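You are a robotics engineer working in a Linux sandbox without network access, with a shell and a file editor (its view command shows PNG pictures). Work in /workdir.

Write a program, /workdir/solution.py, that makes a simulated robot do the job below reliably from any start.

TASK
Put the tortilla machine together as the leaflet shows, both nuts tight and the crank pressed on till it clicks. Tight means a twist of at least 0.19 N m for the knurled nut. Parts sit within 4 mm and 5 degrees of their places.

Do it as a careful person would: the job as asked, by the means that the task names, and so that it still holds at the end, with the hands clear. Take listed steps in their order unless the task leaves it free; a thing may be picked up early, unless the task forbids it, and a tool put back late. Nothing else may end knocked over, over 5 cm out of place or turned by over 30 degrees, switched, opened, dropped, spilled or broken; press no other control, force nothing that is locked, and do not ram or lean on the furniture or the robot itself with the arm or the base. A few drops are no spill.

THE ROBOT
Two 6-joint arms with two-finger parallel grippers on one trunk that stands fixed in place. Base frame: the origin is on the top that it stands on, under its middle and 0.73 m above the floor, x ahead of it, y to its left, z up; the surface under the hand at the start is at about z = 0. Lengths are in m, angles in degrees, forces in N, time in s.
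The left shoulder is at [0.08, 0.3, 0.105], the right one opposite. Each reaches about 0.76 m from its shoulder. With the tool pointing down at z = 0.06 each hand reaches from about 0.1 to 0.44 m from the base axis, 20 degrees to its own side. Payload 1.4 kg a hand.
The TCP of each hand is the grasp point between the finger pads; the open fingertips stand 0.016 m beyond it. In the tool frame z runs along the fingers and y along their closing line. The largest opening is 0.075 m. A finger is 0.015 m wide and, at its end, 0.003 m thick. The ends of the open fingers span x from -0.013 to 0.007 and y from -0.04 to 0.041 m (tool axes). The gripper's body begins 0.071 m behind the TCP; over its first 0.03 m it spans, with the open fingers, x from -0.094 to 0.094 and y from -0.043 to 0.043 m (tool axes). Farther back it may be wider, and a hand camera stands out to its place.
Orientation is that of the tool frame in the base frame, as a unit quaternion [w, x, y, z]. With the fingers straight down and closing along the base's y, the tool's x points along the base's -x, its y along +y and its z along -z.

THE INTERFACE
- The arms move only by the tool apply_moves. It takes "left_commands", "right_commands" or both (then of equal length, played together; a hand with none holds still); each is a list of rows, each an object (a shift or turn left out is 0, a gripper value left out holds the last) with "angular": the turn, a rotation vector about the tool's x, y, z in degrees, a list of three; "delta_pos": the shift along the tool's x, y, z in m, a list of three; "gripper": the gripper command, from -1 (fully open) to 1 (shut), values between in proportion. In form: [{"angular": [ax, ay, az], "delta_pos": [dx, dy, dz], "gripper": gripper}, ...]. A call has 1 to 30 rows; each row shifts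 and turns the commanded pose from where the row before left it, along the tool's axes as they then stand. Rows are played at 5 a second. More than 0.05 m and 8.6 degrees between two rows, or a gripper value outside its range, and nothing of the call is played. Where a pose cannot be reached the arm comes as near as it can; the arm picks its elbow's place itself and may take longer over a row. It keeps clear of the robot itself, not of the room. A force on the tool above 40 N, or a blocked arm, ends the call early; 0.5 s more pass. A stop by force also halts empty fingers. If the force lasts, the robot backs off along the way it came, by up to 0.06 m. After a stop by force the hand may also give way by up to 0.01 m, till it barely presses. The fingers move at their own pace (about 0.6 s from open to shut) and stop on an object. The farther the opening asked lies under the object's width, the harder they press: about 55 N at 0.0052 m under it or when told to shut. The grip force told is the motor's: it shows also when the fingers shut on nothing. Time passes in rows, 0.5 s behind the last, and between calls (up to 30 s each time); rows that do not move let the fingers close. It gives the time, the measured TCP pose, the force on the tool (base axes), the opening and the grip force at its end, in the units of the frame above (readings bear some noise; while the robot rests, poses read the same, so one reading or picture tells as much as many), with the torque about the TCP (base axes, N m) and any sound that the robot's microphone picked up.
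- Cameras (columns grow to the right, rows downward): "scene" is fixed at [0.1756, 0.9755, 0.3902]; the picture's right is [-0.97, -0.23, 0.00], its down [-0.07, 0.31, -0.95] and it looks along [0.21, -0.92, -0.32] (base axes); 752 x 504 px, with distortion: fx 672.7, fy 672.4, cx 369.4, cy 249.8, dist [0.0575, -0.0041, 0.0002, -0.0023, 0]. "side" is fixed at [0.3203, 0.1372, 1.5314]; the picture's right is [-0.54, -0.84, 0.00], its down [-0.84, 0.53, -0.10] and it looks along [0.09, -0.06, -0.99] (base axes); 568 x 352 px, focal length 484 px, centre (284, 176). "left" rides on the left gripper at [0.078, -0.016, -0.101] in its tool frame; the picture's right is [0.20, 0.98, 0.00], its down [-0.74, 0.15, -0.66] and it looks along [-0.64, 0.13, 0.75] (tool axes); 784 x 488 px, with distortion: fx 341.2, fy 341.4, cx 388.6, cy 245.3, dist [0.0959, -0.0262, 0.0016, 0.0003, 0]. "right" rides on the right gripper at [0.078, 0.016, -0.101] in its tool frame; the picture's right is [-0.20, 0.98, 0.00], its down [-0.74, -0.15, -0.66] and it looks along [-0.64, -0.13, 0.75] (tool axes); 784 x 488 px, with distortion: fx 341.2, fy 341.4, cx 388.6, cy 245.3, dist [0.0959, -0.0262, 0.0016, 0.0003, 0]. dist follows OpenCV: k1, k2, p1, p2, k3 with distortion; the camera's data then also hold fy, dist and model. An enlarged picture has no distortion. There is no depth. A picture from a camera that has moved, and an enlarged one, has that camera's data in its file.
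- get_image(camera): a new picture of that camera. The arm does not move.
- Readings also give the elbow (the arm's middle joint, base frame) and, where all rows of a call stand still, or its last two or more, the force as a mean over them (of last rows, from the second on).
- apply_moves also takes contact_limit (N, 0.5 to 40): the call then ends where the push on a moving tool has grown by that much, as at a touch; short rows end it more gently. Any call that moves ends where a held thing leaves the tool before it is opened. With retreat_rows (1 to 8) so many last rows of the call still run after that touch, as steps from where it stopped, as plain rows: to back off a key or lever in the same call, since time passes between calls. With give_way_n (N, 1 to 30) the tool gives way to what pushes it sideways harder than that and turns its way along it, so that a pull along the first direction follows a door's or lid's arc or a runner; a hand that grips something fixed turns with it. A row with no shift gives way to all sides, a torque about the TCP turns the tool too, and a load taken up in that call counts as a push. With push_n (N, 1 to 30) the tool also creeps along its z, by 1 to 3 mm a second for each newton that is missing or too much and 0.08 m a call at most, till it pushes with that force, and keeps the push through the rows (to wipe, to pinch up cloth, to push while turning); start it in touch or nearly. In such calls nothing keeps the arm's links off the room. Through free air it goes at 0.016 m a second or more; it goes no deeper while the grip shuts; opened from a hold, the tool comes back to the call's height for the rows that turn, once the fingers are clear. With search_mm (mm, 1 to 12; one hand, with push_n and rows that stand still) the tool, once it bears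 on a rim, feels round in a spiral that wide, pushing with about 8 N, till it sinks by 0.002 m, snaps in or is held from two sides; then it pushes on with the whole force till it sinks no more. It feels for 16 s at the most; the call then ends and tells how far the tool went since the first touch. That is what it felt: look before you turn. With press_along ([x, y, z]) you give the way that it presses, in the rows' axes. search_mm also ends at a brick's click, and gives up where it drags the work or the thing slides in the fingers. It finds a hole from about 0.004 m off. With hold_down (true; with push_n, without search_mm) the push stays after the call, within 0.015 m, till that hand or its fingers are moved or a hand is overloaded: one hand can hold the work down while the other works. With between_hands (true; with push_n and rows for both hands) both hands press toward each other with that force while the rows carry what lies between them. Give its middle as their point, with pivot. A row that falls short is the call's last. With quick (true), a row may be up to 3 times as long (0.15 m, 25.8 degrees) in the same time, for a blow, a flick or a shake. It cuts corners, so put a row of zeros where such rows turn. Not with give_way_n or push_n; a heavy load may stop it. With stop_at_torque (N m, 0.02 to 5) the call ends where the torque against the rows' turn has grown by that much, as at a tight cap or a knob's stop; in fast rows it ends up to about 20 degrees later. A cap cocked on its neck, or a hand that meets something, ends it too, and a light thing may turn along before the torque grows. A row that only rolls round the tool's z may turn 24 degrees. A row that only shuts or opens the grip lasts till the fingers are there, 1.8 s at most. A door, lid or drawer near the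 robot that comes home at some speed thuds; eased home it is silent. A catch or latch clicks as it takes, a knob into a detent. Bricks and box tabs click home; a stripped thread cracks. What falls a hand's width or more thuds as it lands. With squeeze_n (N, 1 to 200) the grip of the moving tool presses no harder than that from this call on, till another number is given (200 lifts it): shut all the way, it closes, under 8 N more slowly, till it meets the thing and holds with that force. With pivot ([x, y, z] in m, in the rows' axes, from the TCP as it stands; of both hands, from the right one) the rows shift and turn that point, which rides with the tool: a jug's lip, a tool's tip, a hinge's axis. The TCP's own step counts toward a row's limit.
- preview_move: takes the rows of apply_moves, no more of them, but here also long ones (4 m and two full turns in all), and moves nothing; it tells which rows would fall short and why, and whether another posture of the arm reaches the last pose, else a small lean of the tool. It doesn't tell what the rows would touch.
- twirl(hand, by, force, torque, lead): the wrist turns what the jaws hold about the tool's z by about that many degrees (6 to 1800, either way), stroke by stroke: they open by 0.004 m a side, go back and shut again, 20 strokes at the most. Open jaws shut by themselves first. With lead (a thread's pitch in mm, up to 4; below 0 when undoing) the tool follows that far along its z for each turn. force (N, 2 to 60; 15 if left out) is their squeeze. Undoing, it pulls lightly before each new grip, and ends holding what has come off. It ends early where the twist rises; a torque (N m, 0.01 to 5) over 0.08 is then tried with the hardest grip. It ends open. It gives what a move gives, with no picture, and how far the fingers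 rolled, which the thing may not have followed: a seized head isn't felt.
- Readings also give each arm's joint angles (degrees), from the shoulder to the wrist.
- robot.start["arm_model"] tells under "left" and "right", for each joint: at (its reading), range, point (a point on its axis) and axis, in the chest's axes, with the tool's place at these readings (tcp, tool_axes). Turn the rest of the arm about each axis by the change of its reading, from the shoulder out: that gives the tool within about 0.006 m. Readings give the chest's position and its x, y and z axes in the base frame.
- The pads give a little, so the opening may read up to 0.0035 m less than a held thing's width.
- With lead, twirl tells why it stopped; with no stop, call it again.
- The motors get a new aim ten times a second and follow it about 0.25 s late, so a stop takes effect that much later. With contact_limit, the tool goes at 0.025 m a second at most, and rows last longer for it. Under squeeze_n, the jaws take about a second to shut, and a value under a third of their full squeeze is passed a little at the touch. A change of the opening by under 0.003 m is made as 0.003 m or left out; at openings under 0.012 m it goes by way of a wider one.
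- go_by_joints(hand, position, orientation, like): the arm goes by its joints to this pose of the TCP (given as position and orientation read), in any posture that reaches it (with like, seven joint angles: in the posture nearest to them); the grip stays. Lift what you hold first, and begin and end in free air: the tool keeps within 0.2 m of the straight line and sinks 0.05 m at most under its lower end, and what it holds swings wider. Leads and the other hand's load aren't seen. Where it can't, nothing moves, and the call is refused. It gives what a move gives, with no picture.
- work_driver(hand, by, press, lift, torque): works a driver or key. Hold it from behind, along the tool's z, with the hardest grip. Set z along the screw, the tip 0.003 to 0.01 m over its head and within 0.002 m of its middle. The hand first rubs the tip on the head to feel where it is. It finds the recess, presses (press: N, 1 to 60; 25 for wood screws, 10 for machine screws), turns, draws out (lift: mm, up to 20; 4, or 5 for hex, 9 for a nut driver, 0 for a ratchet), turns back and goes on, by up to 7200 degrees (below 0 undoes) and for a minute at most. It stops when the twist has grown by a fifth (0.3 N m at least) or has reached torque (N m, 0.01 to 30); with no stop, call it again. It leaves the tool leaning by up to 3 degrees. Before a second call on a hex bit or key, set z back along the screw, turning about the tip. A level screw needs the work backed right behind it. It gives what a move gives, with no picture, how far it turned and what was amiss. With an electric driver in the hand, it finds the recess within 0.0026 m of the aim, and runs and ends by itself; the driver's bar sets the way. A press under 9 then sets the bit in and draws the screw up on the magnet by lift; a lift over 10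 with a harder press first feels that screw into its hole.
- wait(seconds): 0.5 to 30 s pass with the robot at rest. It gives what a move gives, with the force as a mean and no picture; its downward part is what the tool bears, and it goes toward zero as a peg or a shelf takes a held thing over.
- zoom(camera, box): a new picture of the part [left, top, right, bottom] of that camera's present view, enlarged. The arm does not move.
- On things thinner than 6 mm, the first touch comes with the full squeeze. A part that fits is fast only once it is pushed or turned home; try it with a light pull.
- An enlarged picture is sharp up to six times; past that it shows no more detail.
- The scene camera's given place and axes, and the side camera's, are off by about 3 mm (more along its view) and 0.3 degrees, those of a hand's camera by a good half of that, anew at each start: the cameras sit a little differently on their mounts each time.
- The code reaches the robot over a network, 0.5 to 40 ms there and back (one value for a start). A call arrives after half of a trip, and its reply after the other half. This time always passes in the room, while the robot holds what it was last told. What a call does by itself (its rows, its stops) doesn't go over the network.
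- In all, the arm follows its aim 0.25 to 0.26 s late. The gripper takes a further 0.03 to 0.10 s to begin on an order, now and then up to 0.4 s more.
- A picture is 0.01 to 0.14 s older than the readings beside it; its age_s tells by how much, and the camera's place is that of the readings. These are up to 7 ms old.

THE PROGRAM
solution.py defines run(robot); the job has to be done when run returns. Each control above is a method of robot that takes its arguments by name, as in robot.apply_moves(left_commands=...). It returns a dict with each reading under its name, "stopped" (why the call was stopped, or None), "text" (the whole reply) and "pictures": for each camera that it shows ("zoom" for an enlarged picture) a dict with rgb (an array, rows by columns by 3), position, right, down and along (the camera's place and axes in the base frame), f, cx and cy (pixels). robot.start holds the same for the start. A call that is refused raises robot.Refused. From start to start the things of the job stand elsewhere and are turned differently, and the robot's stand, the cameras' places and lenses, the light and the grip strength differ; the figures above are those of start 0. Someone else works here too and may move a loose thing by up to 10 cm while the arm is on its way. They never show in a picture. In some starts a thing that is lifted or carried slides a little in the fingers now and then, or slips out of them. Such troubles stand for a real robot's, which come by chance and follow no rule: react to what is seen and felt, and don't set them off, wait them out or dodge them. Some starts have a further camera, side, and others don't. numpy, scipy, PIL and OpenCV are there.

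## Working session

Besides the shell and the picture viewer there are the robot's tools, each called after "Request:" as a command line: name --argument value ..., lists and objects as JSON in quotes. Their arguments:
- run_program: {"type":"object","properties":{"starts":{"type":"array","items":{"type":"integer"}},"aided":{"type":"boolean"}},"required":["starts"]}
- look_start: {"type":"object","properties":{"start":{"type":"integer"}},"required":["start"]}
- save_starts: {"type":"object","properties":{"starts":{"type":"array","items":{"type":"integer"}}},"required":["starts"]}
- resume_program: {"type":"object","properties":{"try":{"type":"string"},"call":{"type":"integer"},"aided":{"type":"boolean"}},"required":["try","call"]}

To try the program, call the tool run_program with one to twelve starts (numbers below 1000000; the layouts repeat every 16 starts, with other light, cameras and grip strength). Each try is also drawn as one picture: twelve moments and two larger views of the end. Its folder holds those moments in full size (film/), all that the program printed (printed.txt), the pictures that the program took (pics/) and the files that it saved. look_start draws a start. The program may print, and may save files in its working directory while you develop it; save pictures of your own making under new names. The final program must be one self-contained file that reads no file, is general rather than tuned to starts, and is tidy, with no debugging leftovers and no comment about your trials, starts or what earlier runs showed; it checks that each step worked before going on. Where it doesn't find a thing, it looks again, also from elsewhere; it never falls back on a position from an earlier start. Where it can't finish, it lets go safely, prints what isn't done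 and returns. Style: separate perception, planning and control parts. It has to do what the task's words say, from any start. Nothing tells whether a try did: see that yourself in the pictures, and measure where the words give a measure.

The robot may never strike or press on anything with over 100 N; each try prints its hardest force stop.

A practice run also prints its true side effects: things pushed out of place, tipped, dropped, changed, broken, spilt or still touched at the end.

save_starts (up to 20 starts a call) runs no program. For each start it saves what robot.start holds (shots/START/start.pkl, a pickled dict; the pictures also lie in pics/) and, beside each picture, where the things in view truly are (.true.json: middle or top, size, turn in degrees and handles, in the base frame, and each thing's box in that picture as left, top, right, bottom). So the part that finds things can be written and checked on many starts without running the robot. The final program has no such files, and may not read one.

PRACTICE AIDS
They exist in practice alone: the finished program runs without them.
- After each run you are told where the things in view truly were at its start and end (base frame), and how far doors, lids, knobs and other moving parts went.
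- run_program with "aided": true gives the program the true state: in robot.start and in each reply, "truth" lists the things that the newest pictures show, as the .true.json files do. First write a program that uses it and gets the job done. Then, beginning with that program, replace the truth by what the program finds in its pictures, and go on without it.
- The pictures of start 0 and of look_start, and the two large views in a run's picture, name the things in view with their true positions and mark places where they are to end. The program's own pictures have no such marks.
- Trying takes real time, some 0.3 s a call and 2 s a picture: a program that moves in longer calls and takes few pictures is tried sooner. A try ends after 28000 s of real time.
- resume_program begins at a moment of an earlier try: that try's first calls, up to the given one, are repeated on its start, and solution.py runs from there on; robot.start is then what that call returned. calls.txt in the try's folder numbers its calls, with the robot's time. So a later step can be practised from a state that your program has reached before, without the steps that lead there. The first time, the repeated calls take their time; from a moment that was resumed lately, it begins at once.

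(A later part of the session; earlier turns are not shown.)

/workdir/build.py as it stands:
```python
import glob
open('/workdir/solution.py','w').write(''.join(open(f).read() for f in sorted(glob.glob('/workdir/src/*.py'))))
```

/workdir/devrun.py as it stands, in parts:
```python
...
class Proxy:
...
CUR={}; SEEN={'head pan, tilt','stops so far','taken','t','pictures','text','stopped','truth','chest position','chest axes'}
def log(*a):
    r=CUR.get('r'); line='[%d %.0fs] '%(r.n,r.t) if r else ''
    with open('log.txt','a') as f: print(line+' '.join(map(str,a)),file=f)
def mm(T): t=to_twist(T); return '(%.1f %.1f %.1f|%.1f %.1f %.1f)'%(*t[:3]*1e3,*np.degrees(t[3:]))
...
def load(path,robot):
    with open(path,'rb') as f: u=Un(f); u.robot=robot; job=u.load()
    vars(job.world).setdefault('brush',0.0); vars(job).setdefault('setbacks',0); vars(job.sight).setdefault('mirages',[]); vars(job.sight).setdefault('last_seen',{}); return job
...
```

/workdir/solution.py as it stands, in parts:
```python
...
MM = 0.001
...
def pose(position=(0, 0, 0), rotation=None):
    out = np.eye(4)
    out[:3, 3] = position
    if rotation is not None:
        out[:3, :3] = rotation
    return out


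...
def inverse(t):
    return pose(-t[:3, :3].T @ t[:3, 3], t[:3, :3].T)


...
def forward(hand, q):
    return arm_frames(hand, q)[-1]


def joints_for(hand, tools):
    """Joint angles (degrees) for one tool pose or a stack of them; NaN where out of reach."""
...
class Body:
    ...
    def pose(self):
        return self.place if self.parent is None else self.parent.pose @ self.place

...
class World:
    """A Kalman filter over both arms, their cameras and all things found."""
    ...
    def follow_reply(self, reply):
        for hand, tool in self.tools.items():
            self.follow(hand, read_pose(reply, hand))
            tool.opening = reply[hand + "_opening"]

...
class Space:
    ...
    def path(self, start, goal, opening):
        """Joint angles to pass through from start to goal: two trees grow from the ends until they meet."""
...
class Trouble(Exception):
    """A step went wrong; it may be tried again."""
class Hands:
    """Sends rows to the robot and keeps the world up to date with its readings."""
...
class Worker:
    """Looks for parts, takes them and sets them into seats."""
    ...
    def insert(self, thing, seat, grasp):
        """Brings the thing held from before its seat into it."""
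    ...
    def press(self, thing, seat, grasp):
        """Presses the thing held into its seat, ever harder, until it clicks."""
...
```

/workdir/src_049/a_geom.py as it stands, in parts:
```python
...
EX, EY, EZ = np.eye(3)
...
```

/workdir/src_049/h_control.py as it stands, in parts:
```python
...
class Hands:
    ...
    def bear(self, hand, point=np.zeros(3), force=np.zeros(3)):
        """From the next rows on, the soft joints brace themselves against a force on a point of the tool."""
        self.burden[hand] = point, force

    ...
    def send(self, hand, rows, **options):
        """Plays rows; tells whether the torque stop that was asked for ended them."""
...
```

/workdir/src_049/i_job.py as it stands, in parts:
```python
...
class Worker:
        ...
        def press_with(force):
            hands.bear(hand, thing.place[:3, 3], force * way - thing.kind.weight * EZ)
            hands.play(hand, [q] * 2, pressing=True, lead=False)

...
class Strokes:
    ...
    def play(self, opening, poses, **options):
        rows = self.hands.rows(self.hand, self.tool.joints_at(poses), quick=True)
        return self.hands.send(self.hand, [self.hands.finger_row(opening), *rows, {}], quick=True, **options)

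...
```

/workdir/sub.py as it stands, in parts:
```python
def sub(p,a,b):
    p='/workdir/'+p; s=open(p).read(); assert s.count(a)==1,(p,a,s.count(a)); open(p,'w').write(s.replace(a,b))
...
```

```bash
cd /workdir && cat src/i_job.py
```

```text
# =============================================================================
# Control: handling single parts
# =============================================================================

class Lost(Trouble):
    """A part is not where it was believed to be."""

    def __init__(self, thing, symptom="is not where it was"):
        super().__init__(f"the {thing.kind.name} {symptom}")
        self.thing = thing


class Jammed(Trouble):
    """A part does not go into its seat."""


class Worker:
    """Looks for parts, takes them and sets them into seats."""

    PARK = np.array([-30, -8, 92, 83, 90, 0.0])
    OUTLOOKS = np.array([[50, -19, 110, 85, 90, 0], [60, -8, 92, 83, 90, 0], [38, 6, 83, 84, 90, 0],
                         [20, -8, 92, 83, 90, 0], [5, 5, 84, 84, 90, 0], [-28, 6, 83, 84, 90, 0],
                         [-25, -19, 110, 85, 90, 0], [-25, -8, 92, 83, 90, 0]], float)
    ASIDE = np.array([9, 0, 0, 0, 8, 25.0])
    LEVEL = {"left": np.array([50, -30, 85, 68, 90, 0.0]), "right": np.array([12, -30, 85, 68, 90, 0.0])}
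    MOVED, NUDGED = spread(7, 7, 2, 1, 1, 7), spread(2.5, 2.5, 0.1, 0.05, 0.05, 1)
    SLID, UNSURE = spread(5, 0.5, 5, 2, 8, 2), spread(3, 3, 5, 3, 3, 3)

    def __init__(self, robot):
        self.world = World(robot.start)
        self.sight = Sight(self.world, robot.start)
        self.hands = Hands(robot, self.world)
        self.shunned, self.grasp, self.setbacks = set(), None, 0

    @property
    def frame(self):
        return self.world.all(FRAME)[0]

    # --- moving and looking ---

    def move(self, hand, q, opening=None):
        """Brings a hand to joint angles by a free way; one that is hemmed in draws back first."""
        space = Space(self.world, hand, self.world.load(hand))
        widest = max(opening or 0, self.world.tools[hand].opening)
        try:
            path = space.path(self.hands.wish[hand], q, widest)
        except Trouble:
            if space.room(self.hands.wish[hand], widest) > AMPLE / 2:
                raise
            self.withdraw(hand)
            path = space.path(self.hands.wish[hand], q, widest)
        self.hands.travel(hand, path, opening)

    def park(self, hand):
        """Takes a hand aside, unless it holds something."""
        if stride(self.hands.wish[hand], self.PARK) > 40 * MM and self.world.load(hand) is None:
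            self.move(hand, self.PARK)

    def go(self, hand, q, opening=None):
        """Parks the other hand and moves this one."""
        self.park(other_hand(hand))
        self.move(hand, q, opening)

    def look(self, hand, thing=None, slack=None):
        """Takes a picture; tells whether it shows the thing where it is believed to be, or within the slack."""
        view = self.sight.view(hand, self.hands.picture(hand))
        found = self.sight.track_all(hand, view, thing, slack)
        return found is not None and found.taken

    def spot(self, hand, thing, slack):
        """Looks at a thing near a hand, if need be from the other side; tells whether it was seen."""
        if self.look(hand, thing, slack):
            return True
        other = other_hand(hand)
        before = self.hands.wish[other]
        seen = self.post_lookout(other, thing) and self.look(other, thing, slack)
        self.move(other, before)
        return seen

    def confirm(self, hand, thing, slack):
        if not self.spot(hand, thing, slack):
            raise Lost(thing)

    def look_again(self, thing):
        """Looks at a thing from above on either side; tells whether it was seen."""
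        self.world.loosen(thing, self.UNSURE)
        seen = False
        for hand in HANDS:
            self.park(other_hand(hand))
            seen |= self.post_lookout(hand, thing) and self.look(hand, thing)
        return seen

    def shot(self, hand, q):
        self.go(hand, q, 0.0)
        picture = self.hands.picture(hand)
        self.sight.calibrate(hand, picture)
        view = self.sight.view(hand, picture)
        self.sight.track_all(hand, view)
        return Shot(self.sight, hand, view)

    def survey(self):
        """Looks over the whole table and finds the frame and the parts."""
        for hand, tool in self.world.tools.items():
            self.hands.travel(hand, [np.r_[tool.q[0], -2, 88, 82, 90, 0], self.PARK], 0.0)
        shots = [[self.shot(hand, q) for q in (self.LEVEL[hand], *self.OUTLOOKS)] for hand in HANDS]
        self.sight.discover_missing([shot for series in shots for shot in series[1:]])
        if not self.world.all(FRAME):
            self.sight.discover_missing([self.shot(hand, q + self.ASIDE) for hand in HANDS for q in self.OUTLOOKS])
        if not self.world.all(FRAME):
            raise Trouble("the frame is not to be seen")
        self.sight.discover_rack([series[0] for series in shots])
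        if self.world.rack is None:
            self.sight.discover_rack([self.shot(hand, self.LEVEL[hand] - [18, 4, 0, 0, 0, 0]) for hand in HANDS])
        if self.sight.missing():
            self.sweep([])

    def search(self, near):
        """Looks for what is missing, first about a point and then all over the table."""
        views, shots = viewpoints(self.world, near), []
        for count, reach, proof in ((3, 0.16, Sight.PLAIN), (4, 0.3, 1.3 * Sight.PLAIN)):
            tour = sorted(itertools.islice(views, count), key=lambda view: (view[0], view[1][0]))
            shots += [self.shot(*view) for view in tour]
            area = [np.clip([middle - reach, middle + reach], *ends) for middle, ends in zip(near, TABLE)]
            self.sight.discover_missing(shots, area, proof)
            if not self.sight.missing():
                return
        self.sweep(shots[::3], 5)

    def sweep(self, shots, count=8):
        """Looks over the whole table for what is missing, from new places; after setbacks, less proof will do."""
        for hand in HANDS:
            postures = DICE.permutation(self.OUTLOOKS + DICE.uniform(-1, 1, self.OUTLOOKS.shape) * self.ASIDE)[:count]
            shots += [self.shot(hand, q) for q in sorted(postures, key=first)
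                      if Space(self.world, hand, alone=True).room(q, 0.0) > 10 * MM]
        self.sight.discover_missing(shots, TABLE, Sight.PROOF * min(1, 3 - self.setbacks))

    # --- taking ---

    def approach(self, thing, seat, grips=None, choose=choose_grasp):
        """Brings a hand near a thing and makes sure where it lies; returns the grasp."""
        for _ in range(4):
            grasp = choose(self.world, thing, seat, grips, self.shunned)
            if grasp is None:
                return None
            tool, planned = self.world.tools[grasp.hand], self.world.between(self.frame, thing)[0]
            self.go(grasp.hand, tool.joints_at(grasp.poses(tool, thing)[2]), grasp.opening)
            if not self.is_near(grasp.hand, thing):
                raise Lost(thing)
            length, angle = gap(planned, self.world.between(self.frame, thing)[0])
            if length < 4 * MM and angle < 6:
                break
        self.hands.glide(grasp.hand, grasp.poses(tool, thing)[1])
        if not self.is_near(grasp.hand, thing):
            self.hands.glide(grasp.hand, grasp.poses(tool, thing)[2])
            raise Lost(thing)
        return grasp

    def is_near(self, hand, thing):
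        """Looks at a thing before a hand; one that is held, or is plain from afar time and again, may show poorly."""
        seen = self.look(hand, thing, self.MOVED / (10 if thing.held else 1))
        return seen or thing.held or self.setbacks > 3 and not thing.doubtful

    def take(self, thing, grasp):
        """Grips a thing from near by and lifts it, or takes it from the other hand."""
        world, hands, hand = self.world, self.hands, grasp.hand
        tool = world.tools[hand]
        hands.settle(hand, grasp.poses(tool, thing)[1], MM, 1)
        hands.glide(hand, grasp.poses(tool, thing)[0], 4 * MM)
        if gap(tool.pose, grasp.poses(tool, thing)[0])[0] > 7 * MM:
            self.withdraw(hand)
            raise Lost(thing, "is in the fingers' way")
        hands.settle(hand, grasp.poses(tool, thing)[0], MM, 1)
        if self.sight.stand(thing.kind) is not None:
            world.attach(self.sight.stand(thing.kind), None)
        lifted = grasp.poses(tool, thing)[3]
        opening = hands.set_fingers(hand, 0.0)
        if not grasp.held_at(opening) or opening > grasp.grip.width + 2 * MM:
            self.let_go(hand, thing, grasp.grip)
            raise Lost(thing)
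        off = to_twist(inverse(tool.pose) @ thing.pose @ grasp.grip.place) * [1, 0, 1, 0, 1, 0]
        given, self.grasp, grasp.attitude = thing.held and self.grasp, grasp, pose(rotation=thing.pose[:3, :3])
        world.reset(thing, from_twist(off) @ inverse(grasp.grip.place),
                    grasp.in_part_axes(spread(0.8, 0.3, 0.8, 1.2, 1.2, 1.2)), tool)
        world.loosen(tool, Tool.REST)
        hands.bear(hand, carry(thing.place, thing.kind.shape.centre), -thing.kind.weight * EZ)
        for other in world.things:
            if other.parent is None and other is not self.frame and gap(other.pose, tool.pose)[0] < 0.3:
                world.loosen(other, in_level_axes(other.pose, self.NUDGED))
        if given:
            self.let_go(given.hand, thing, given.grip)
            self.park(given.hand)
        hands.glide(hand, lifted, 5 * MM)
        self.check_hold(thing, grasp)

    def check_hold(self, thing, grasp):
        """Looks how the thing now sits in the fingers."""
        self.world.loosen(thing, grasp.in_part_axes(spread(0.3, 0.05, 0.3, 0.2, 0.4, 0.2)))
        if not grasp.held_at(self.world.tools[grasp.hand].opening):
            raise Lost(thing)
        self.spot(grasp.hand, thing, grasp.in_part_axes(self.SLID))

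    # --- setting down ---

    def goal(self, thing, seat, grasp, height):
        """The tool's pose at which the thing held is that far from its seat."""
        return seat.pose(self.frame, grasp.variant, height) @ inverse(thing.place)

    def post_lookout(self, hand, thing):
        """Brings the idle hand to where its camera sees a thing from the other side; tells whether it could."""
        q = choose_lookout(self.world, hand, thing)
        if q is not None:
            self.move(hand, q, 0.0)
        return q is not None

    def line_up(self, thing, seat, grasp, watched):
        """Brings the thing held before its seat, looking and correcting until it is in line."""
        for _ in range(3):
            self.hands.settle(grasp.hand, self.goal(thing, seat, grasp, seat.stops[-1]), 0.8 * MM, 2)
            self.check_hold(thing, grasp)
            if watched:
                self.world.loosen(self.world.tools[grasp.hand], Tool.REST / 2)
                self.look(other_hand(grasp.hand), thing)
            wanted = seat.pose(self.frame, grasp.variant, seat.stops[-1])
            aside = np.linalg.norm(np.cross((thing.pose - wanted)[:3, 3], self.frame.pose[:3, :3] @ seat.way_out))
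            if mismatch(thing.kind, thing.pose, wanted) < seat.play and aside < seat.aim:
                break

    def lower(self, thing, seat, grasp, start, end):
        """Moves the thing held toward its seat; returns the height at which it came to rest."""
        tool, way = self.world.tools[grasp.hand], self.frame.pose[:3, :3] @ seat.way_out
        count = max(1, int(np.ceil((start - end) / (5 * MM))))
        for height in np.linspace(start, end, count + 1)[1:]:
            goal = self.goal(thing, seat, grasp, height)
            self.hands.glide(grasp.hand, goal, 2.5 * MM, pressing=True)
            lag = (tool.pose[:3, 3] - goal[:3, 3]) @ way
            if lag > 2.8 * MM:
                break
        return height + lag

    def wiggle(self, thing, seat, grasp, height):
        """Presses lightly and circles until the thing sinks; tells whether it did."""
        tool, way = self.world.tools[grasp.hand], self.frame.pose[:3, :3] @ unit(seat.way_out)
        first_axis = unit(np.cross(way, [1, 0.3, 0.2]))
        pressed = self.goal(thing, seat, grasp, height - 4 * MM)
        sunk = self.goal(thing, seat, grasp, max(height - 2 * MM, grasp.release + 0.5 * MM))
        for radius in np.array([1.5, 2.7, 4, 5.5]) * MM:
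            turns = [turn(*angle * way)[:3, :3] for angle in range(0, 361, 36)]
            ring = [pose(radius * axes @ first_axis) @ pressed for axes in turns]
            self.hands.play(grasp.hand, tool.joints_at(np.array(ring + [pressed])), pressing=True)
            if (tool.pose - sunk)[:3, 3] @ way < 0:
                return True
        return False

    def insert(self, thing, seat, grasp):
        """Brings the thing held from before its seat into it."""
        watched = not self.sight.saw_machine and self.post_lookout(other_hand(grasp.hand), thing)
        for _ in range(4):
            self.line_up(thing, seat, grasp, watched)
            height = self.lower(thing, seat, grasp, seat.stops[-1], grasp.release - MM)
            for _ in range(3):
                if height < grasp.release + seat.short or not self.wiggle(thing, seat, grasp, height):
                    break
                height = self.lower(thing, seat, grasp, height - 2 * MM, grasp.release - MM)
            self.hands.relax(grasp.hand)
            self.check_hold(thing, grasp)
            leeway = 1.75 * seat.play if height < grasp.release + seat.short else 1.2 * seat.short
            if mismatch(thing.kind, thing.pose, seat.pose(self.frame, grasp.variant, grasp.release)) < leeway:
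                return
            self.hands.glide(grasp.hand, self.goal(thing, seat, grasp, seat.stops[-1]), 4 * MM)
            watched = watched or self.post_lookout(other_hand(grasp.hand), thing)
        raise Jammed(f"the {seat.name} does not go in")

    def press(self, thing, seat, grasp):
        """Presses the thing held into its seat, ever harder, until it clicks."""
        hands, hand, clicks = self.hands, grasp.hand, self.hands.clicks
        way = self.frame.pose[:3, :3] @ seat.way_out
        q = self.world.tools[hand].joints_at(self.goal(thing, seat, grasp, -2 * MM))

        def press_with(force):
            hands.bear(hand, thing.place[:3, 3], force * way - thing.kind.weight * EZ)
            hands.play(hand, [q] * 2, pressing=True, lead=False)

        with contextlib.suppress(Trouble):
            for hardest in range(2, 30, 2):
                press_with(hardest)
                if hands.clicks > clicks:
                    break
            for force in range(hardest - 6, 0, -6):
                press_with(force)
        hands.bear(hand, carry(thing.place, thing.kind.shape.centre), -thing.kind.weight * EZ)
        hands.relax(hand)
        if hands.clicks == clicks:
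            raise Trouble(f"the {seat.name} does not click")

    def nudge(self, thing, seat, grasp):
        """Slides the thing held sideways in its seat until it abuts."""
        beyond = pose(self.frame.pose[:3, :3] @ seat.nudge) @ self.goal(thing, seat, grasp, grasp.release)
        self.hands.glide(grasp.hand, beyond, 1.5 * MM, pressing=True)
< truncated lines 301-388 >
...s(self.arc)])

    def turn(self):
        """Grips the nut and turns it briskly; tells whether it seemed to have got snug."""
        return self.play(0.0, self.poses(self.arc[1:]), **({"stop_at_torque": self.SNUG} if self.sense > 0 else {}))

    def pull(self):
        """Twists the nut held slowly, in rows that only turn about its axis; tells whether it held out as tight."""
        self.hands.relax(self.hand)
        axis, room = shift(*self.nut.pose[:2, 3]), self.arc[self.reached()] - self.arc[-1]
        poses = [axis @ turn(z=-angle) @ inverse(axis) @ self.tool.pose for angle in range(2, np.clip(room, 3, 32))]
        rows = self.hands.rows(self.hand, self.tool.joints_at(np.array(poses)))
        return self.hands.send(self.hand, rows, stop_at_torque=self.TIGHT)

    def pull_tight(self):
        """Grips the nut and pulls until it has held out twice; tells whether it came to that."""
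        self.hands.set_fingers(self.hand, 0.0)
        return (self.pull() or self.pull()) and self.pull()

    def swing_back(self, lowest):
        """Lets go of the nut and goes back over it to the start of the arc."""
        done = self.arc[self.reached()::-1]
        self.nut.place[2, 3] = max(self.nut.place[2, 3] - self.sense * self.PITCH * np.ptp(done) / 360, lowest)
        self.play(self.opening, np.vstack([self.poses(done[:1], 4 * MM), self.poses(done[::2], 7 * MM),
                                           *(self.poses(done[-1:], rise * MM) for rise in (7, 3.5, 1))]))
        self.hands.resume_from_reading(self.hand, 0.4)


def misfit(bars, places):
    """How far the hopper's pins would at best be off the holes of the bars, were these at those places."""
    holes = np.array([[-40, 0, 26.7], [40, 0, 26.7]]) * MM
    pins, lies = (np.vstack([carry(place, holes) for place in poses]) for poses in ([bar.home for bar in bars], places))
    return np.linalg.norm((carry(level_fit(pins, lies), pins) - lies)[:, :2], axis=1).max()


def mismatch(kind, place, wanted):
    """How far the farthest corner of a part is from where it is wanted."""
    corners = kind.shape.corners
    return np.linalg.norm(carry(nearest_twin(kind, place, wanted), corners) - carry(wanted, corners), axis=1).max()


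# =============================================================================
# Control: the leaflet's steps
# =============================================================================

class Job(Worker):
    """Puts the machine together step by step, and tries a step again when it goes wrong."""

    ASKEW, PIN_PLAY, TRIES = spread(0.5, 1, 0.1, 0.2, 0.05, 2), 1.0 * MM, 8

    def __init__(self, robot):
        super().__init__(robot)
        self.seats, self.unseen = leaflet(), None

    def spare_part(self, seat):
        """The part, not yet built in, that is easiest to bring to a seat."""
        used = [other.part for other in self.seats]
        if all(thing in used for thing in self.world.all(seat.kind)):
            self.search(self.sight.last_seen.get(seat.kind, self.frame.pose[:3, 3]))
        things = [thing for thing in self.world.all(seat.kind) if thing not in used]
        if not things:
            raise Trouble(f"no {seat.name} is to be seen")
        things = [thing for thing in things if gap(self.frame.pose @ seat.place, thing.pose)[0] < 30 * MM] or things
        grasps = [choose_grasp(self.world, thing, seat) for thing in things]
        return min(zip((np.inf if grasp is None else grasp.cost for grasp in grasps), things), key=first)

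    def sits(self, thing, seat):
        """Whether a part has got into its seat, or on from there toward its home."""
        place = inverse(seat.offset()) @ self.world.between(self.frame, thing)[0]
        if thing.kind is CRANK:
            place = nearest_twin(WHITE, place, seat.place)
        start = pose(seat.way_out * seat.early[1] * (seat.way_out[2] < 1)) @ seat.place
        off = min(mismatch(thing.kind, place, blend(start, seat.home, share)) for share in np.linspace(0, 1, 30))
        return off < 2 * seat.play + 0.5 * MM

    def fit(self, seat):
        cost, thing = self.spare_part(seat)
        if not self.sits(thing, seat):
            if cost > 9 and seat.kind is not GUARD:
                self.bring(thing, lay_by(self.world, thing))
            if not (self.bring(thing, seat)
                    or self.look_again(thing) and (self.bring(thing, seat) or self.hand_over(thing, seat))):
                raise Lost(thing, "cannot be gripped where it seems to lie")
        if not self.sits(thing, seat):
            self.look_again(thing)
        if not self.sits(thing, seat):
            raise Trouble(f"the {seat.name} does not sit right")
        seat.part = thing

    def straighten(self, seat, aside):
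        """Sets a loose bar straight on its wall, that far to the side, by pinching each end where it should lie."""
        bar, hands = seat.part, self.hands
        wanted = shift((seat.lie() - seat.home)[0, 3], aside) @ seat.home @ inverse(seat.lie()) @ bar.place
        there = seat.only(seat.home, wanted, EZ)
        for end in np.array([-41, 41, -41]) * wanted[0, 0]:
            grasp = self.approach(bar, there, list(pinches((end, 0, 22.8), EY, 18, 3.5)))
            if grasp is None:
                return
            hands.glide(grasp.hand, self.frame.pose @ wanted @ grasp.grip.place, 4 * MM)
            self.look(grasp.hand, bar)
            hands.settle(grasp.hand, self.frame.pose @ wanted @ grasp.grip.place, 0.3 * MM)
            hands.set_fingers(grasp.hand, 0.0)
            self.let_go(grasp.hand, bar, grasp.grip)
            self.world.reset(bar, wanted, self.ASKEW, self.frame)

    def screw_down(self, seat, bar):
        """Runs a nut down its stud until it is tight, and looks from two sides how the bar then lies."""
        nut, strokes, snug = seat.part, Strokes(self.hands, seat.part, 1), False
        self.go(strokes.hand, strokes.above(), strokes.opening)
        for count in range(30):
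            low = (nut.place - seat.home)[2, 3] < 2.2 * MM
            if count % 3 == 0 or low and not snug:
                self.world.loosen(bar, self.ASKEW / 4)
                self.confirm(strokes.hand, nut, spread(1, 1, 2, 2, 2, 0.1))
                self.world.loosen(nut, spread(0.05, 0.05, 0.6, 0.1, 0.1, 0.01))
            if count == 0:
                self.hands.glide(strokes.hand, strokes.poses(strokes.arc[:1], MM)[0], 5 * MM)
            if snug and strokes.pull_tight():
                break
            snug = not snug and strokes.turn() and low
            strokes.swing_back(seat.home[2, 3])
        else:
            raise Trouble("the nut does not get tight")
        self.let_go(strokes.hand, nut, strokes.grip)
        self.world.loosen(bar, self.ASKEW / 4)
        self.look(strokes.hand, bar, 6 * self.ASKEW)
        for share in (0.5, 1.0):
            self.move(strokes.hand, strokes.above(share))
            self.look(strokes.hand, bar)

    def slacken(self, seat):
        """Undoes a nut by about a turn."""
        strokes = Strokes(self.hands, seat.part, -1)
        self.go(strokes.hand, strokes.above(), strokes.opening)
        self.confirm(strokes.hand, seat.part, spread(1, 1, 2, 2, 2, 0.1))
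        self.hands.glide(strokes.hand, strokes.poses(strokes.arc[:1], MM)[0], 5 * MM)
        for _ in range(2):
            strokes.turn()
            strokes.swing_back(seat.home[2, 3])
        self.withdraw(strokes.hand)

    def tighten(self, seat):
        """Tightens a nut, with its bar lying so that the hopper's pins will find their holes."""
        bars = sorted((other for other in self.seats if other.kind is BAR), key=lambda bar: gap(bar.home, seat.home)[0])
        fixed = any(other.done for other in self.seats if other.kind is NUT)
        for corrections_left in (2, 1, 0):
            self.screw_down(seat, bars[0].part)
            own, others = ((bar.lie() - bar.home)[1, 3] for bar in bars)
            places = [bars[0].lie(), bars[1].lie() if fixed else shift(y=own) @ bars[1].home]
            if misfit(bars, places) < self.PIN_PLAY / np.sqrt(seat.tries) or not corrections_left:
                return
            self.slacken(seat)
            self.straighten(bars[0], np.clip(others, -0.7 * MM, 0.7 * MM))

    def push(self, seat, point, direction):
        """Pushes a part against the stop at its home, with the shut fingers on a point (mm) of it."""
        thing, hands = seat.part, self.hands
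        home = seat.only(seat.home, pose(seat.home[:3, 3], thing.place[:3, :3]), -direction)
        grasp = self.approach(thing, home, pokes(thing.kind, point, direction))
        if grasp is None:
            raise Trouble(f"there is no room to push the {seat.name}")
        hand, tool, way = grasp.hand, self.world.tools[grasp.hand], self.frame.pose[:3, :3] @ direction
        start = thing.pose @ grasp.grip.place
        length = (home.pose(self.frame, grasp.variant) - thing.pose)[:3, 3] @ way
        hands.settle(hand, pose(-4 * MM * way) @ start, MM, 1)
        for depth in np.linspace(0, length + 6 * MM, 2 + int(abs(length) / (5 * MM))):
            hands.glide(hand, pose(depth * way) @ start, 2.5 * MM, pressing=True)
            if depth - (tool.pose - start)[:3, 3] @ way > 4 * MM:
                break
        hands.relax(hand)
        pushed = pose(direction * ((tool.pose - start)[:3, 3] @ way)) @ thing.place
        self.world.reset(thing, upright(pushed, seat.home[2, 3]), spread(2, 2, 0.2, 0.2, 0.2, 1.5), self.frame)
        hands.glide(hand, pose(-5 * MM * way) @ tool.pose, 4 * MM)
        self.withdraw(hand)
        self.confirm(hand, thing, spread(5, 5, 0.3, 0.3, 0.3, 3))
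        if (seat.home - thing.place)[:3, 3] @ direction > 2.2 * MM:
            raise Trouble(f"the {seat.name} is not yet at its stop")

    def step(self, seat):
        if seat.part is None:
            self.fit(seat)
        if seat.kind is NUT:
            self.tighten(seat)
        elif seat.kind is SLIDE:
            self.push(seat, (-61.8, 0, 17), EX)

    def lose(self, thing):
        self.sight.forget(thing)
        for seat in self.seats:
            if seat.part is thing:
                seat.part, seat.done = None, False

    def free_hand(self, seat=None):
        """Gets rid of the part in the hand: at its seat once more, the next time at a lay-by, at last by feel alone."""
        grasp = self.grasp
        thing = grasp and self.world.load(grasp.hand)
        if thing is None:
            return
        if grasp.held_at(self.hands.set_fingers(grasp.hand, 0.0)):
            grasp.failures += 1
            place, put = self.way_to_leave(thing, seat if grasp.failures == 1 else None)
            if grasp.failures <= 2:
                self.leave(thing, place, put)
                return
            self.go(grasp.hand, self.world.tools[grasp.hand].joints_at(self.goal(thing, place, put, place.stops[0])))
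            self.lower(thing, place, put, place.stops[0], 0.0)
            self.let_go(grasp.hand, thing, grasp.grip)
        self.hands.bear(grasp.hand)
        if seat and seat.kind is thing.kind and gap(seat.pose(self.frame, grasp.variant), thing.pose)[0] < 40 * MM:
            self.world.reset(thing, seat.offset() @ seat.place @ grasp.variant, World.FLOOR, self.frame)
            self.unseen = thing
        else:
            self.lose(thing)

    def way_to_leave(self, thing, seat):
        """The seat, or else a lay-by, that the part held can be brought to, if need be tilted as it was taken."""
        put = seat and seat.kind is thing.kind and choose_put(self.world, thing, seat, self.grasp)
        if put:
            return seat, put
        self.shunned.add((self.grasp.hand, self.grasp.grip))
        stand = self.sight.stand(thing.kind) if self.grasp.failures <= 2 else None
        for rest in [None, *thing.kind.rests, thing.kind.resting(self.grasp.attitude)]:
            place, stand = lay_by(self.world, thing, stand, rest), None
            put = choose_put(self.world, thing, place, self.grasp)
            if put is not None:
                return place, put
        raise Trouble(f"there is no place to set the {thing.kind.name} down")

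    def attempt(self, seat):
        """Tries one step once, after clearing up what the last try left behind; late tries may brush the cloths."""
        self.setbacks, seat.tries = seat.tries, seat.tries + 1
        self.world.brush = np.clip(self.setbacks - 1, 0, 3) * 15 * MM
        try:
            self.free_hand(seat)
            if self.unseen is not None and not (self.unseen.parent is self.frame and self.look_again(self.unseen)):
                self.lose(self.unseen)
            self.unseen = None
            if seat is self.next_seat():
                self.step(seat)
                seat.done = True
        except (Trouble, np.linalg.LinAlgError) as trouble:
            print(f"{seat.name}: {trouble}")
            if isinstance(trouble, Lost) and not trouble.thing.held:
                self.unseen = trouble.thing
            elif isinstance(trouble, Jammed) and seat.kind is HOPPER and self.grasp.failures == 1:
                for other in self.seats:
                    other.done &= other.kind is not NUT

    def next_seat(self):
        return next((seat for seat in self.seats if not seat.done), None)

    def assemble(self):
        """Works on the first step that is not done, until all are or one has been tried too often."""
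        while self.next_seat() is not None and self.next_seat().tries < self.TRIES:
            self.attempt(self.next_seat())
        return self.next_seat() is None

    def inspect(self):
        """Looks at the machine from both sides and notes the parts that have left their seats."""
        for seat in self.seats:
            self.world.loosen(seat.part, spread(1, 1, 1, 0.5, 0.5, 0.5))
        for hand in HANDS:
            middle = carry(self.frame.pose, FRAME.shape.centre)
            self.go(hand, min(self.OUTLOOKS, key=lambda q: blindness(self.world, hand, q, middle)), 0.0)
            self.look(hand)
        for seat in self.seats:
            seat.done = self.sits(seat.part, seat)

    def finish(self):
        """Sets down what a hand still holds and takes both hands clear."""
        for action in [self.free_hand] * 3 + [functools.partial(self.move, hand, self.PARK) for hand in HANDS]:
            try:
                action()
            except Trouble as trouble:
                print(trouble)

    def carry_out(self):
        """Does the whole job; returns the names of the parts that are not in place."""
        try:
            self.survey()
            if self.assemble():
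                self.inspect()
        except Trouble as trouble:
            print(trouble)
        self.finish()
        return [seat.name for seat in self.seats if not seat.done]


def run(robot):
    undone = Job(robot).carry_out()
    print("Not done: " + ", ".join(undone) if undone else "The tortilla machine is put together.")
```

```bash
cd /workdir && cat > p30.py <<'EOF'
from sub import sub
sub('src/i_job.py','''        """Presses the thing held into its seat, ever harder, until it clicks."""''',
'''        """Presses the thing held into its seat until it clicks: step by step, or in one go if the arm gives up."""''')
sub('src/i_job.py','''        def press_with(force):
            hands.bear(hand, thing.place[:3, 3], force * way - thing.kind.weight * EZ)
            hands.play(hand, [q] * 2, pressing=True, lead=False)

        with contextlib.suppress(Trouble):
            for hardest in range(2, 30, 2):
                press_with(hardest)
                if hands.clicks > clicks:
                    break
            for force in range(hardest - 6, 0, -6):
                press_with(force)
''','''        def press_with(*forces):
            rows = []
            for force in forces:
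                hands.bear(hand, thing.place[:3, 3], force * way - thing.kind.weight * EZ)
                rows += hands.rows(hand, [q], lead=False)
            hands.send(hand, rows)

        with contextlib.suppress(Trouble):
            for hardest in range(2, 30, 2):
                press_with(hardest, hardest)
                if hands.clicks > clicks:
                    break
            for force in range(hardest - 6, 0, -6):
                press_with(force, force)
        for hardest in (20, 24):
            if hands.clicks == clicks:
                with contextlib.suppress(Trouble):
                    press_with(*range(2, hardest, 2), *[hardest] * 3, *range(hardest - 6, 0, -6))
''')
EOF
python p30.py && python tidy.py; cat devrun.py | sed -n 1,125p; cat dl.py
```

```text
once only: []
attrs never read set()
lines >120: 0 >130: 0 max 120
[]
"""dev harness: logging, overlays, checkpoints"""
import os,io,traceback
from devtools import *
import dl
KINDS={('K',n):k for n,k in vars(dl).items() if isinstance(k,Kind)}
class Pk(pickle.Pickler):
    def persistent_id(s,o):
        if isinstance(o,Kind): return [n for n,k in KINDS.items() if k is o][0] if o in KINDS.values() else ('S',o.name)
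        if isinstance(o,Proxy): return ('R','')
class Un(pickle.Unpickler):
    def persistent_load(s,p):
        p=tuple(p)
        return s.robot if p[0]=='R' else KINDS[p] if p[0]=='K' else [k for k in STORED.values() if k.name==p[1]][0]
class Proxy:
    def __init__(s,r): s.r=r; s.n=0; s.start=r.start; s.Refused=r.Refused; s.t=0; s.truth=None
    def __getattr__(s,name):
        f=getattr(s.r,name)
        def g(**k):
            s.n+=1; rep=f(**k); s.t=rep.get('t',s.t)
            if name=='apply_moves':
                with open('moves.pkl','ab') as fh: pickle.dump((s.n,k,{a:b for a,b in rep.items() if a not in('pictures','truth')},[t.kind.name for t in CUR['job'].world.things if isinstance(t.parent,Tool)]),fh)
            if rep.get('truth') and name in('get_image',): s.truth=rep['truth']
            if any(w in rep.get('text','').lower() for w in('click','sound','thud','crack','hear')): log('SOUND',[l for l in rep['text'].split('\n') if any(w in l.lower() for w in('click','sound','thud','crack','hear'))])
            if s.t>CUR.get('limit',3000): raise SystemError('time limit')
            if rep.get('stopped'): log('STOP',name,rep['stopped'])
            for key in rep:
                if key not in SEEN and not key.startswith(('left_','right_','left j','right j')): log('KEY',key,rep[key])
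            return rep
        return g
CUR={}; SEEN={'head pan, tilt','stops so far','taken','t','pictures','text','stopped','truth','chest position','chest axes'}
def log(*a):
    r=CUR.get('r'); line='[%d %.0fs] '%(r.n,r.t) if r else ''
    with open('log.txt','a') as f: print(line+' '.join(map(str,a)),file=f)
def mm(T): t=to_twist(T); return '(%.1f %.1f %.1f|%.1f %.1f %.1f)'%(*t[:3]*1e3,*np.degrees(t[3:]))
def sig(C): d=np.sqrt(np.diag(C)); return 's(%.1f %.1f %.1f|%.1f %.1f %.1f)'%(*d[:3]*1e3,*np.degrees(d[3:]))
def wrap(cls,name,before=None,after=None):
    f=getattr(cls,name)
    def g(s,*a,**k):
        if before: before(s,*a,**k)
        out=f(s,*a,**k)
        if after: after(s,out,*a,**k)
        return out
    setattr(cls,name,g)
def after_track_all(s,out,hand,view,sought=None,slack=None):
    if 'r' not in CUR: return
    r=CUR['r']
    if r.n!=CUR.get('lastpic'):
        CUR['lastpic']=r.n; os.makedirs('ov',exist_ok=True); cv2.imwrite('ov/%04d.jpg'%r.n,world_overlay(s.world,hand,view),[1,88])
    if sought is not None:
        w=s.world; fr=w.all(FRAME)[0]
        log(' look',hand[0],sought.kind.name,'merit %.2f'%out.merit,'' if out.taken else 'NOT TAKEN','moved',mm(inverse(CUR['before'])@w.between(fr,sought)[0]),'at',mm(w.between(fr,sought)[0]),sig(w.doubt(fr,sought)),CUR.get('fm',''))
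def before_track_all(s,hand,view,sought=None,slack=None):
    CUR['fm']=-1
    if sought is not None: CUR['before']=s.world.between(s.world.all(FRAME)[0],sought)[0]
def after_track(s,out,hand,view,thing,slack=None,loose=None):
    CUR['last']=out
def after_anchor(s,out,*a): CUR['fm']='-' if out is None else '%s %.2f/%.0f'%(out.kind.name[:4],CUR['last'].merit,CUR['last'].length)
wrap(Sight,'anchor',None,after_anchor)
wrap(Sight,'track_all',before_track_all,after_track_all); wrap(Sight,'track',None,after_track)
wrap(Hands,'set_fingers',None,lambda s,out,hand,o,**k:log(' fingers',hand[0],'%.1f -> %.1f'%(o*1e3,out*1e3),'F',s.reply[hand+'_gripper_force']))
def force(s,hand): return np.round(s.hands.reply.get(hand+'_contact_force'),0)
wrap(Worker,'lower',None,lambda s,out,thing,seat,grasp,a,b:log(' lower %.1f->%.1f: %.1f'%(a*1e3,b*1e3,out*1e3),force(s,grasp.hand)))
wrap(Worker,'wiggle',None,lambda s,out,thing,seat,grasp,h:log(' wiggle',out))
def after_approach(s,g,thing,seat,grips=None,choose=None):
    if g is None: log('approach: no grasp'); return
    log('approach',seat.name,g.hand,'c%.1f rel%.1f w%.1f'%(g.cost,g.release*1e3,g.grip.width*1e3),mm(g.grip.place),'' if g.meeting is None else 'MEETING '+mm(g.meeting))
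wrap(Worker,'approach',None,after_approach)
wrap(Job,'attempt',None,lambda s,out,seat:(log('DONE' if seat.done else 'FAILED',seat.name,mm(seat.part.place) if seat.part else ''),save(s,seat.name)))
wrap(Worker,'sweep',lambda s,*a:log('sweep',[k.name for k in s.sight.missing()]),lambda s,out,*a:log('swept; missing',[k.name for k in s.sight.missing()]))
wrap(Worker,'search',lambda s,near,*a:log('search',np.round(near*1e3),[k.name for k in s.sight.missing()]),lambda s,out,near,*a:log('searched; missing',[k.name for k in s.sight.missing()]))
wrap(Worker,'press',None,lambda s,out,thing,seat,grasp:log(' pressed',mm(s.world.between(s.frame,thing)[0])))
wrap(Job,'screw_down',None,lambda s,out,seat,bar,**k:log('screwed',[mm(b.lie()) for b in s.seats[2:4]]))
_mf=dl.misfit
def _misfit(*a):
    out=_mf(*a); log(' misfit %.2f'%(out*1e3)); return out
dl.misfit=_misfit
wrap(Worker,'look_again',lambda s,t:log('look again',t.kind.name))
wrap(Job,'slacken',None,lambda s,out,seat:log('slackened'))
wrap(Job,'inspect',None,lambda s,out:[log(' final',seat.name,seat.done,mm(inverse(seat.home)@seat.lie())) for seat in s.seats])
def after_survey(job,out):
    s=int(os.getcwd().split('start')[-1].split('_')[0])%16
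    fy=[t for t in truth_list(s) if 'frame' in t['name']][0]['centre'][1]; log('survey',compare(job.world,truth_list(s)),'rack',None if job.world.rack is None else ((job.world.rack[:2,3]-[0.819,fy-0.365])*1e3).round()); save(job,'survey')
wrap(Worker,'survey',None,after_survey)
wrap(Job,'straighten',lambda s,seat,aside:log('straighten from',mm(seat.lie()),'to %.1f'%(aside*1e3)),lambda s,out,seat,aside:log('straightened',mm(seat.lie())))
wrap(Worker,'nudge',lambda s,t,seat,g:log(' nudge from',mm(s.world.between(s.frame,t)[0])),lambda s,out,t,seat,g:log(' nudged to',mm(s.world.between(s.frame,t)[0]),force(s,g.hand)))
wrap(Strokes,'pull_tight',None,lambda s,out:log('pull_tight',out))
wrap(Worker,'post_lookout',None,lambda s,out,hand,thing:log(' lookout',out,np.round(s.world.tools[hand].q)))
def after_send(s,out,hand,rows,**k):
    if 'stop_at_torque' in k and not k.get('quick'): log(' pull',len(rows),out,s.reply[hand+'_wrist_torque'],'q6 %.1f'%s.world.tools[hand].q[5],'%.1f'%(s.reply[hand+'_opening']*1e3))
    if k.get('quick'): log(' stroke',len(rows),s.reply[hand+'_contact_force'],s.reply[hand+'_wrist_torque'],'%.1f'%(s.reply[hand+'_opening']*1e3),'lag',mm(inverse(forward(hand,s.wish[hand]))@forward(hand,s.world.tools[hand].q)))
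wrap(Hands,'send',None,after_send)
import builtins
dl.print=lambda *a:(log('PRINT',*a),builtins.print(*a))
def save(job,tag):
    r=CUR['r']; os.makedirs('st',exist_ok=True); rep=job.hands.reply; job.hands.reply={k:v for k,v in rep.items() if k!='pictures'}
    with open('st/%d.pkl'%r.n,'wb') as f: Pk(f).dump(job)
    import resource; log('== checkpoint',tag,'cpu %.0f'%time.process_time(),'mem %.0f'%(resource.getrusage(0).ru_maxrss/1e3))
def load(path,robot):
    with open(path,'rb') as f: u=Un(f); u.robot=robot; job=u.load()
    vars(job.world).setdefault('brush',0.0); vars(job).setdefault('setbacks',0); vars(job.sight).setdefault('mirages',[]); vars(job.sight).setdefault('last_seen',{}); return job
def begin(robot,resume=None):
    r=Proxy(robot); CUR['r']=r
    if resume:
        job=load('/workdir/runs/%s/st/%d.pkl'%resume,r); r.n=resume[1]
        fresh=leaflet()
        for a in fresh:
            b=min((b for b in job.seats if b.kind is a.kind),key=lambda b:gap(a.home,b.home)[0]); a.part=b.part; a.done=b.done; a.tries=getattr(b,'tries',0)
        job.seats=fresh; job.unseen=getattr(job,'unseen',None)
    else: job=Job(r)
    CUR['job']=job; return job
def guarded(f):
    def run(robot):
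        try: f(robot)
        except Exception: log(traceback.format_exc())
    return run
def true(*names):
    log('   TRUE',[(t['name'].split()[-1],np.round(np.array(t['centre'])*1e3).astype(int).tolist(),t.get('yaw'),t.get('tilt')) for t in CUR['r'].truth or [] if any(n in t['name'] for n in names)])
"""dev loader: executes the src pieces"""
import glob,pickle,json,time,sys
for f in sorted(glob.glob('/workdir/'+__import__('os').environ.get('SRC','src')+'/*.py')): exec(compile(open(f).read(),f,'exec'))
from mont import mont
np.set_printoptions(precision=2,suppress=True,linewidth=190)

import ctypes
def one_thread():
        lib=ctypes.CDLL(p)
        for n in ('scipy_openblas_set_num_threads64_','scipy_openblas_set_num_threads','openblas_set_num_threads','openblas_set_num_threads64_'):
            if hasattr(lib,n): getattr(lib,n)(1)
one_thread()
```

```bash
cd /workdir && cat > x_press2.py <<'EOF'
import sys; sys.path.insert(0,'/workdir')
from devrun import *
import types
NS=types.SimpleNamespace
@guarded
def run(robot):
    st=dict(pickle.load(open('/workdir/shots/12/start.pkl','rb'))); w=World(st); r=Proxy(robot); CUR['r']=r
    CUR['job']=NS(world=w)
    r.start=robot.wait(seconds=0.5); w.follow_reply(r.start); H=Hands(r,w); h='right'; tool=w.tools[h]
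    point=np.array([19.5,22.8,10])*MM; q0=tool.q.copy(); T0=forward(h,q0); way=-T0[:3,1]*np.sign(T0[1,1])
    q=joints_for(h,pose(-2*MM*way)@T0)
    def tell(tag): log(tag,'F',H.reply[h+'_contact_force'],'moved',mm(inverse(T0)@forward(h,tool.q)),H.reply.get('heard'))
    send=H.send; n=[0]
    def send2(hand,rows,**k):
        n[0]+=1
        if n[0]==5:
            H.bear(h); send(hand,H.rows(h,[q0]*2,lead=False)); raise Trouble('pretended block')
        try: return send(hand,rows,**k)
        finally: tell('send %d rows'%len(rows))
    H.send=send2
    tool.joints_at=lambda g:q
    me=NS(hands=H,frame=NS(pose=np.eye(4)),world=NS(tools=w.tools,between=lambda a,b:[np.eye(4)]),goal=lambda *a:None)
    thing=NS(place=pose(point),kind=NS(weight=0.0,shape=NS(centre=np.zeros(3))))
    Worker.press(me,thing,NS(way_out=way,name='crank'),NS(hand=h))
    log('clicks',H.clicks); tell('end')
EOF
cp x_press2.py solution.py
```

```text
(no output)
```

Request:
resume_program --try "049_start140" --call 503

```text
start 140: the program ran to its end; ended at 881 s after 8 calls; force stops 0; side effects: tm crank is still touched; picture: runs/051_start140/film.png
truly, at the start (base frame, m): tortilla machine frame middle [0.325, 0.145, 0.062], turned -90.0 degrees; white roller middle [0.375, 0.453, 0.035], turned -180.0 degrees; blue roller middle [0.295, 0.464, 0.035], turned -180.0 degrees; bearing bar middle [0.44, 0.34, 0.022], turned -90.0 degrees; bearing bar middle [0.44, 0.288, 0.022], turned -90.0 degrees; gear guard middle [0.469, 0.485, 0.058], turned 0.0 degrees; dough hopper middle [0.476, -0.136, 0.034], turned -92.0 degrees; hopper lid middle [0.438, -0.308, 0.025], turned -96.0 degrees; tortilla slide middle [0.349, -0.125, 0.023], turned -92.0 degrees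; knurled nut middle [0.427, 0.387, 0.016], turned 108.0 degrees; knurled nut middle [0.289, 0.3, 0.016], turned -90.0 degrees; machine crank middle [0.348, -0.284, 0.018], turned -2.0 degrees; parts board middle [0.404, -0.202, 0.004], turned -92.0 degrees; parts board middle [0.38, 0.415, 0.02], turned -90.0 degrees; tortilla machine leaflet middle [0.623, 0.414, 0.133], turned -89.0 degrees; pot cloth middle [0.656, -0.334, 0.222], its own corners [[0.739, -0.252, 0.134], [0.563, -0.382, 0.12], [0.57, -0.412, 0.143], [0.751, -0.277, 0.127]], 14% lying open
truly, at the end (base frame, m): tortilla machine frame middle [0.325, 0.145, 0.062], turned -90.0 degrees; white roller middle [0.349, 0.125, 0.08], turned -180.0 degrees; blue roller middle [0.302, 0.138, 0.08], turned 180.0 degrees; bearing bar middle [0.326, 0.201, 0.1], turned -90.0 degrees; bearing bar middle [0.325, 0.064, 0.099], turned -90.0 degrees; gear guard middle [0.325, 0.222, 0.061], turned -90.0 degrees; dough hopper middle [0.326, 0.133, 0.131], turned -90.0 degrees; hopper lid middle [0.326, 0.133, 0.168], turned -91.0 degrees; tortilla slide middle [0.321, 0.132, 0.027], turned -90.0 degrees; knurled nut middle [0.325, 0.201, 0.12], turned -97.0 degrees; knurled nut middle [0.325, 0.065, 0.12], turned -64.0 degrees; machine crank middle [0.374, 0.012, 0.087], turned 0.0 degrees; parts board middle [0.38, 0.415, 0.02], turned -90.0 degrees; parts board middle [0.404, -0.202, 0.004], turned -92.0 degrees; glass cloth middle [0.665, -0.092, 0.151], its own corners [[0.763, -0.155, 0.049], [0.587, -0.017, 0.047], [0.576, -0.029, 0.05], [0.745, -0.17, 0.05]], 13% lying open; tortilla machine leaflet middle [0.623, 0.414, 0.133], turned -89.0 degrees
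```

```bash
cd /workdir && cp sol_built_049.py solution.py; cat runs/051_start140/log.txt | cut -c1-250
```

```text
[1 872s] send 2 rows F [-1.3, -3.5, -1.8] moved (0.6 3.2 -0.0|-0.5 0.1 0.3) None
[2 872s] send 2 rows F [4.1, 1.0, 1.4] moved (0.6 4.2 -0.4|-0.6 -0.0 0.3) None
[3 874s] send 2 rows F [-5.2, -11.8, -4.4] moved (0.8 5.0 -0.2|-0.8 -0.0 0.2) None
[4 874s] send 2 rows F [-2.0, -9.4, -1.6] moved (0.6 5.8 -0.4|-0.9 -0.0 0.4) None
[6 880s] SOUND ['heard: snap']
[6 880s] KEY heard snap
[6 880s] send 18 rows F [4.3, 5.2, 0.5] moved (-0.4 2.5 0.2|-0.4 -0.1 0.5) snap
[7 881s] send 2 rows F [1.0, 0.3, -0.2] moved (-0.3 -1.3 0.7|0.4 -0.0 0.5) None
[7 881s]  pressed (0.0 0.0 0.0|0.0 0.0 0.0)
[7 881s] clicks 1
[7 881s] end F [1.0, 0.3, -0.2] moved (-0.3 -1.3 0.7|0.4 -0.0 0.5) None
```

```bash
cd /workdir && python build.py && python tidy.py && cp solution.py sol_built_052.py && cp -r src src_052 && diff sol_built_049.py solution.py; python -c "
import ast;ast.parse(open('solution.py').read());print('ok')"; wc solution.py
```

```text
once only: []
attrs never read set()
lines >120: 0 >130: 0 max 120
[]
2345c2345
<         """Presses the thing held into its seat, ever harder, until it clicks."""
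---
>         """Presses the thing held into its seat until it clicks: step by step, or in one go if the arm gives up."""
2350,2352c2350,2355
<         def press_with(force):
<             hands.bear(hand, thing.place[:3, 3], force * way - thing.kind.weight * EZ)
<             hands.play(hand, [q] * 2, pressing=True, lead=False)
---
>         def press_with(*forces):
>             rows = []
>             for force in forces:
>                 hands.bear(hand, thing.place[:3, 3], force * way - thing.kind.weight * EZ)
>                 rows += hands.rows(hand, [q], lead=False)
>             hands.send(hand, rows)
2356c2359
<                 press_with(hardest)
---
>                 press_with(hardest, hardest)
2360c2363,2367
<                 press_with(force)
---
>                 press_with(force, force)
>         for hardest in (20, 24):
>             if hands.clicks == clicks:
>                 with contextlib.suppress(Trouble):
>                     press_with(*range(2, hardest, 2), *[hardest] * 3, *range(hardest - 6, 0, -6))
ok
  2754  16603 141412 solution.py
```

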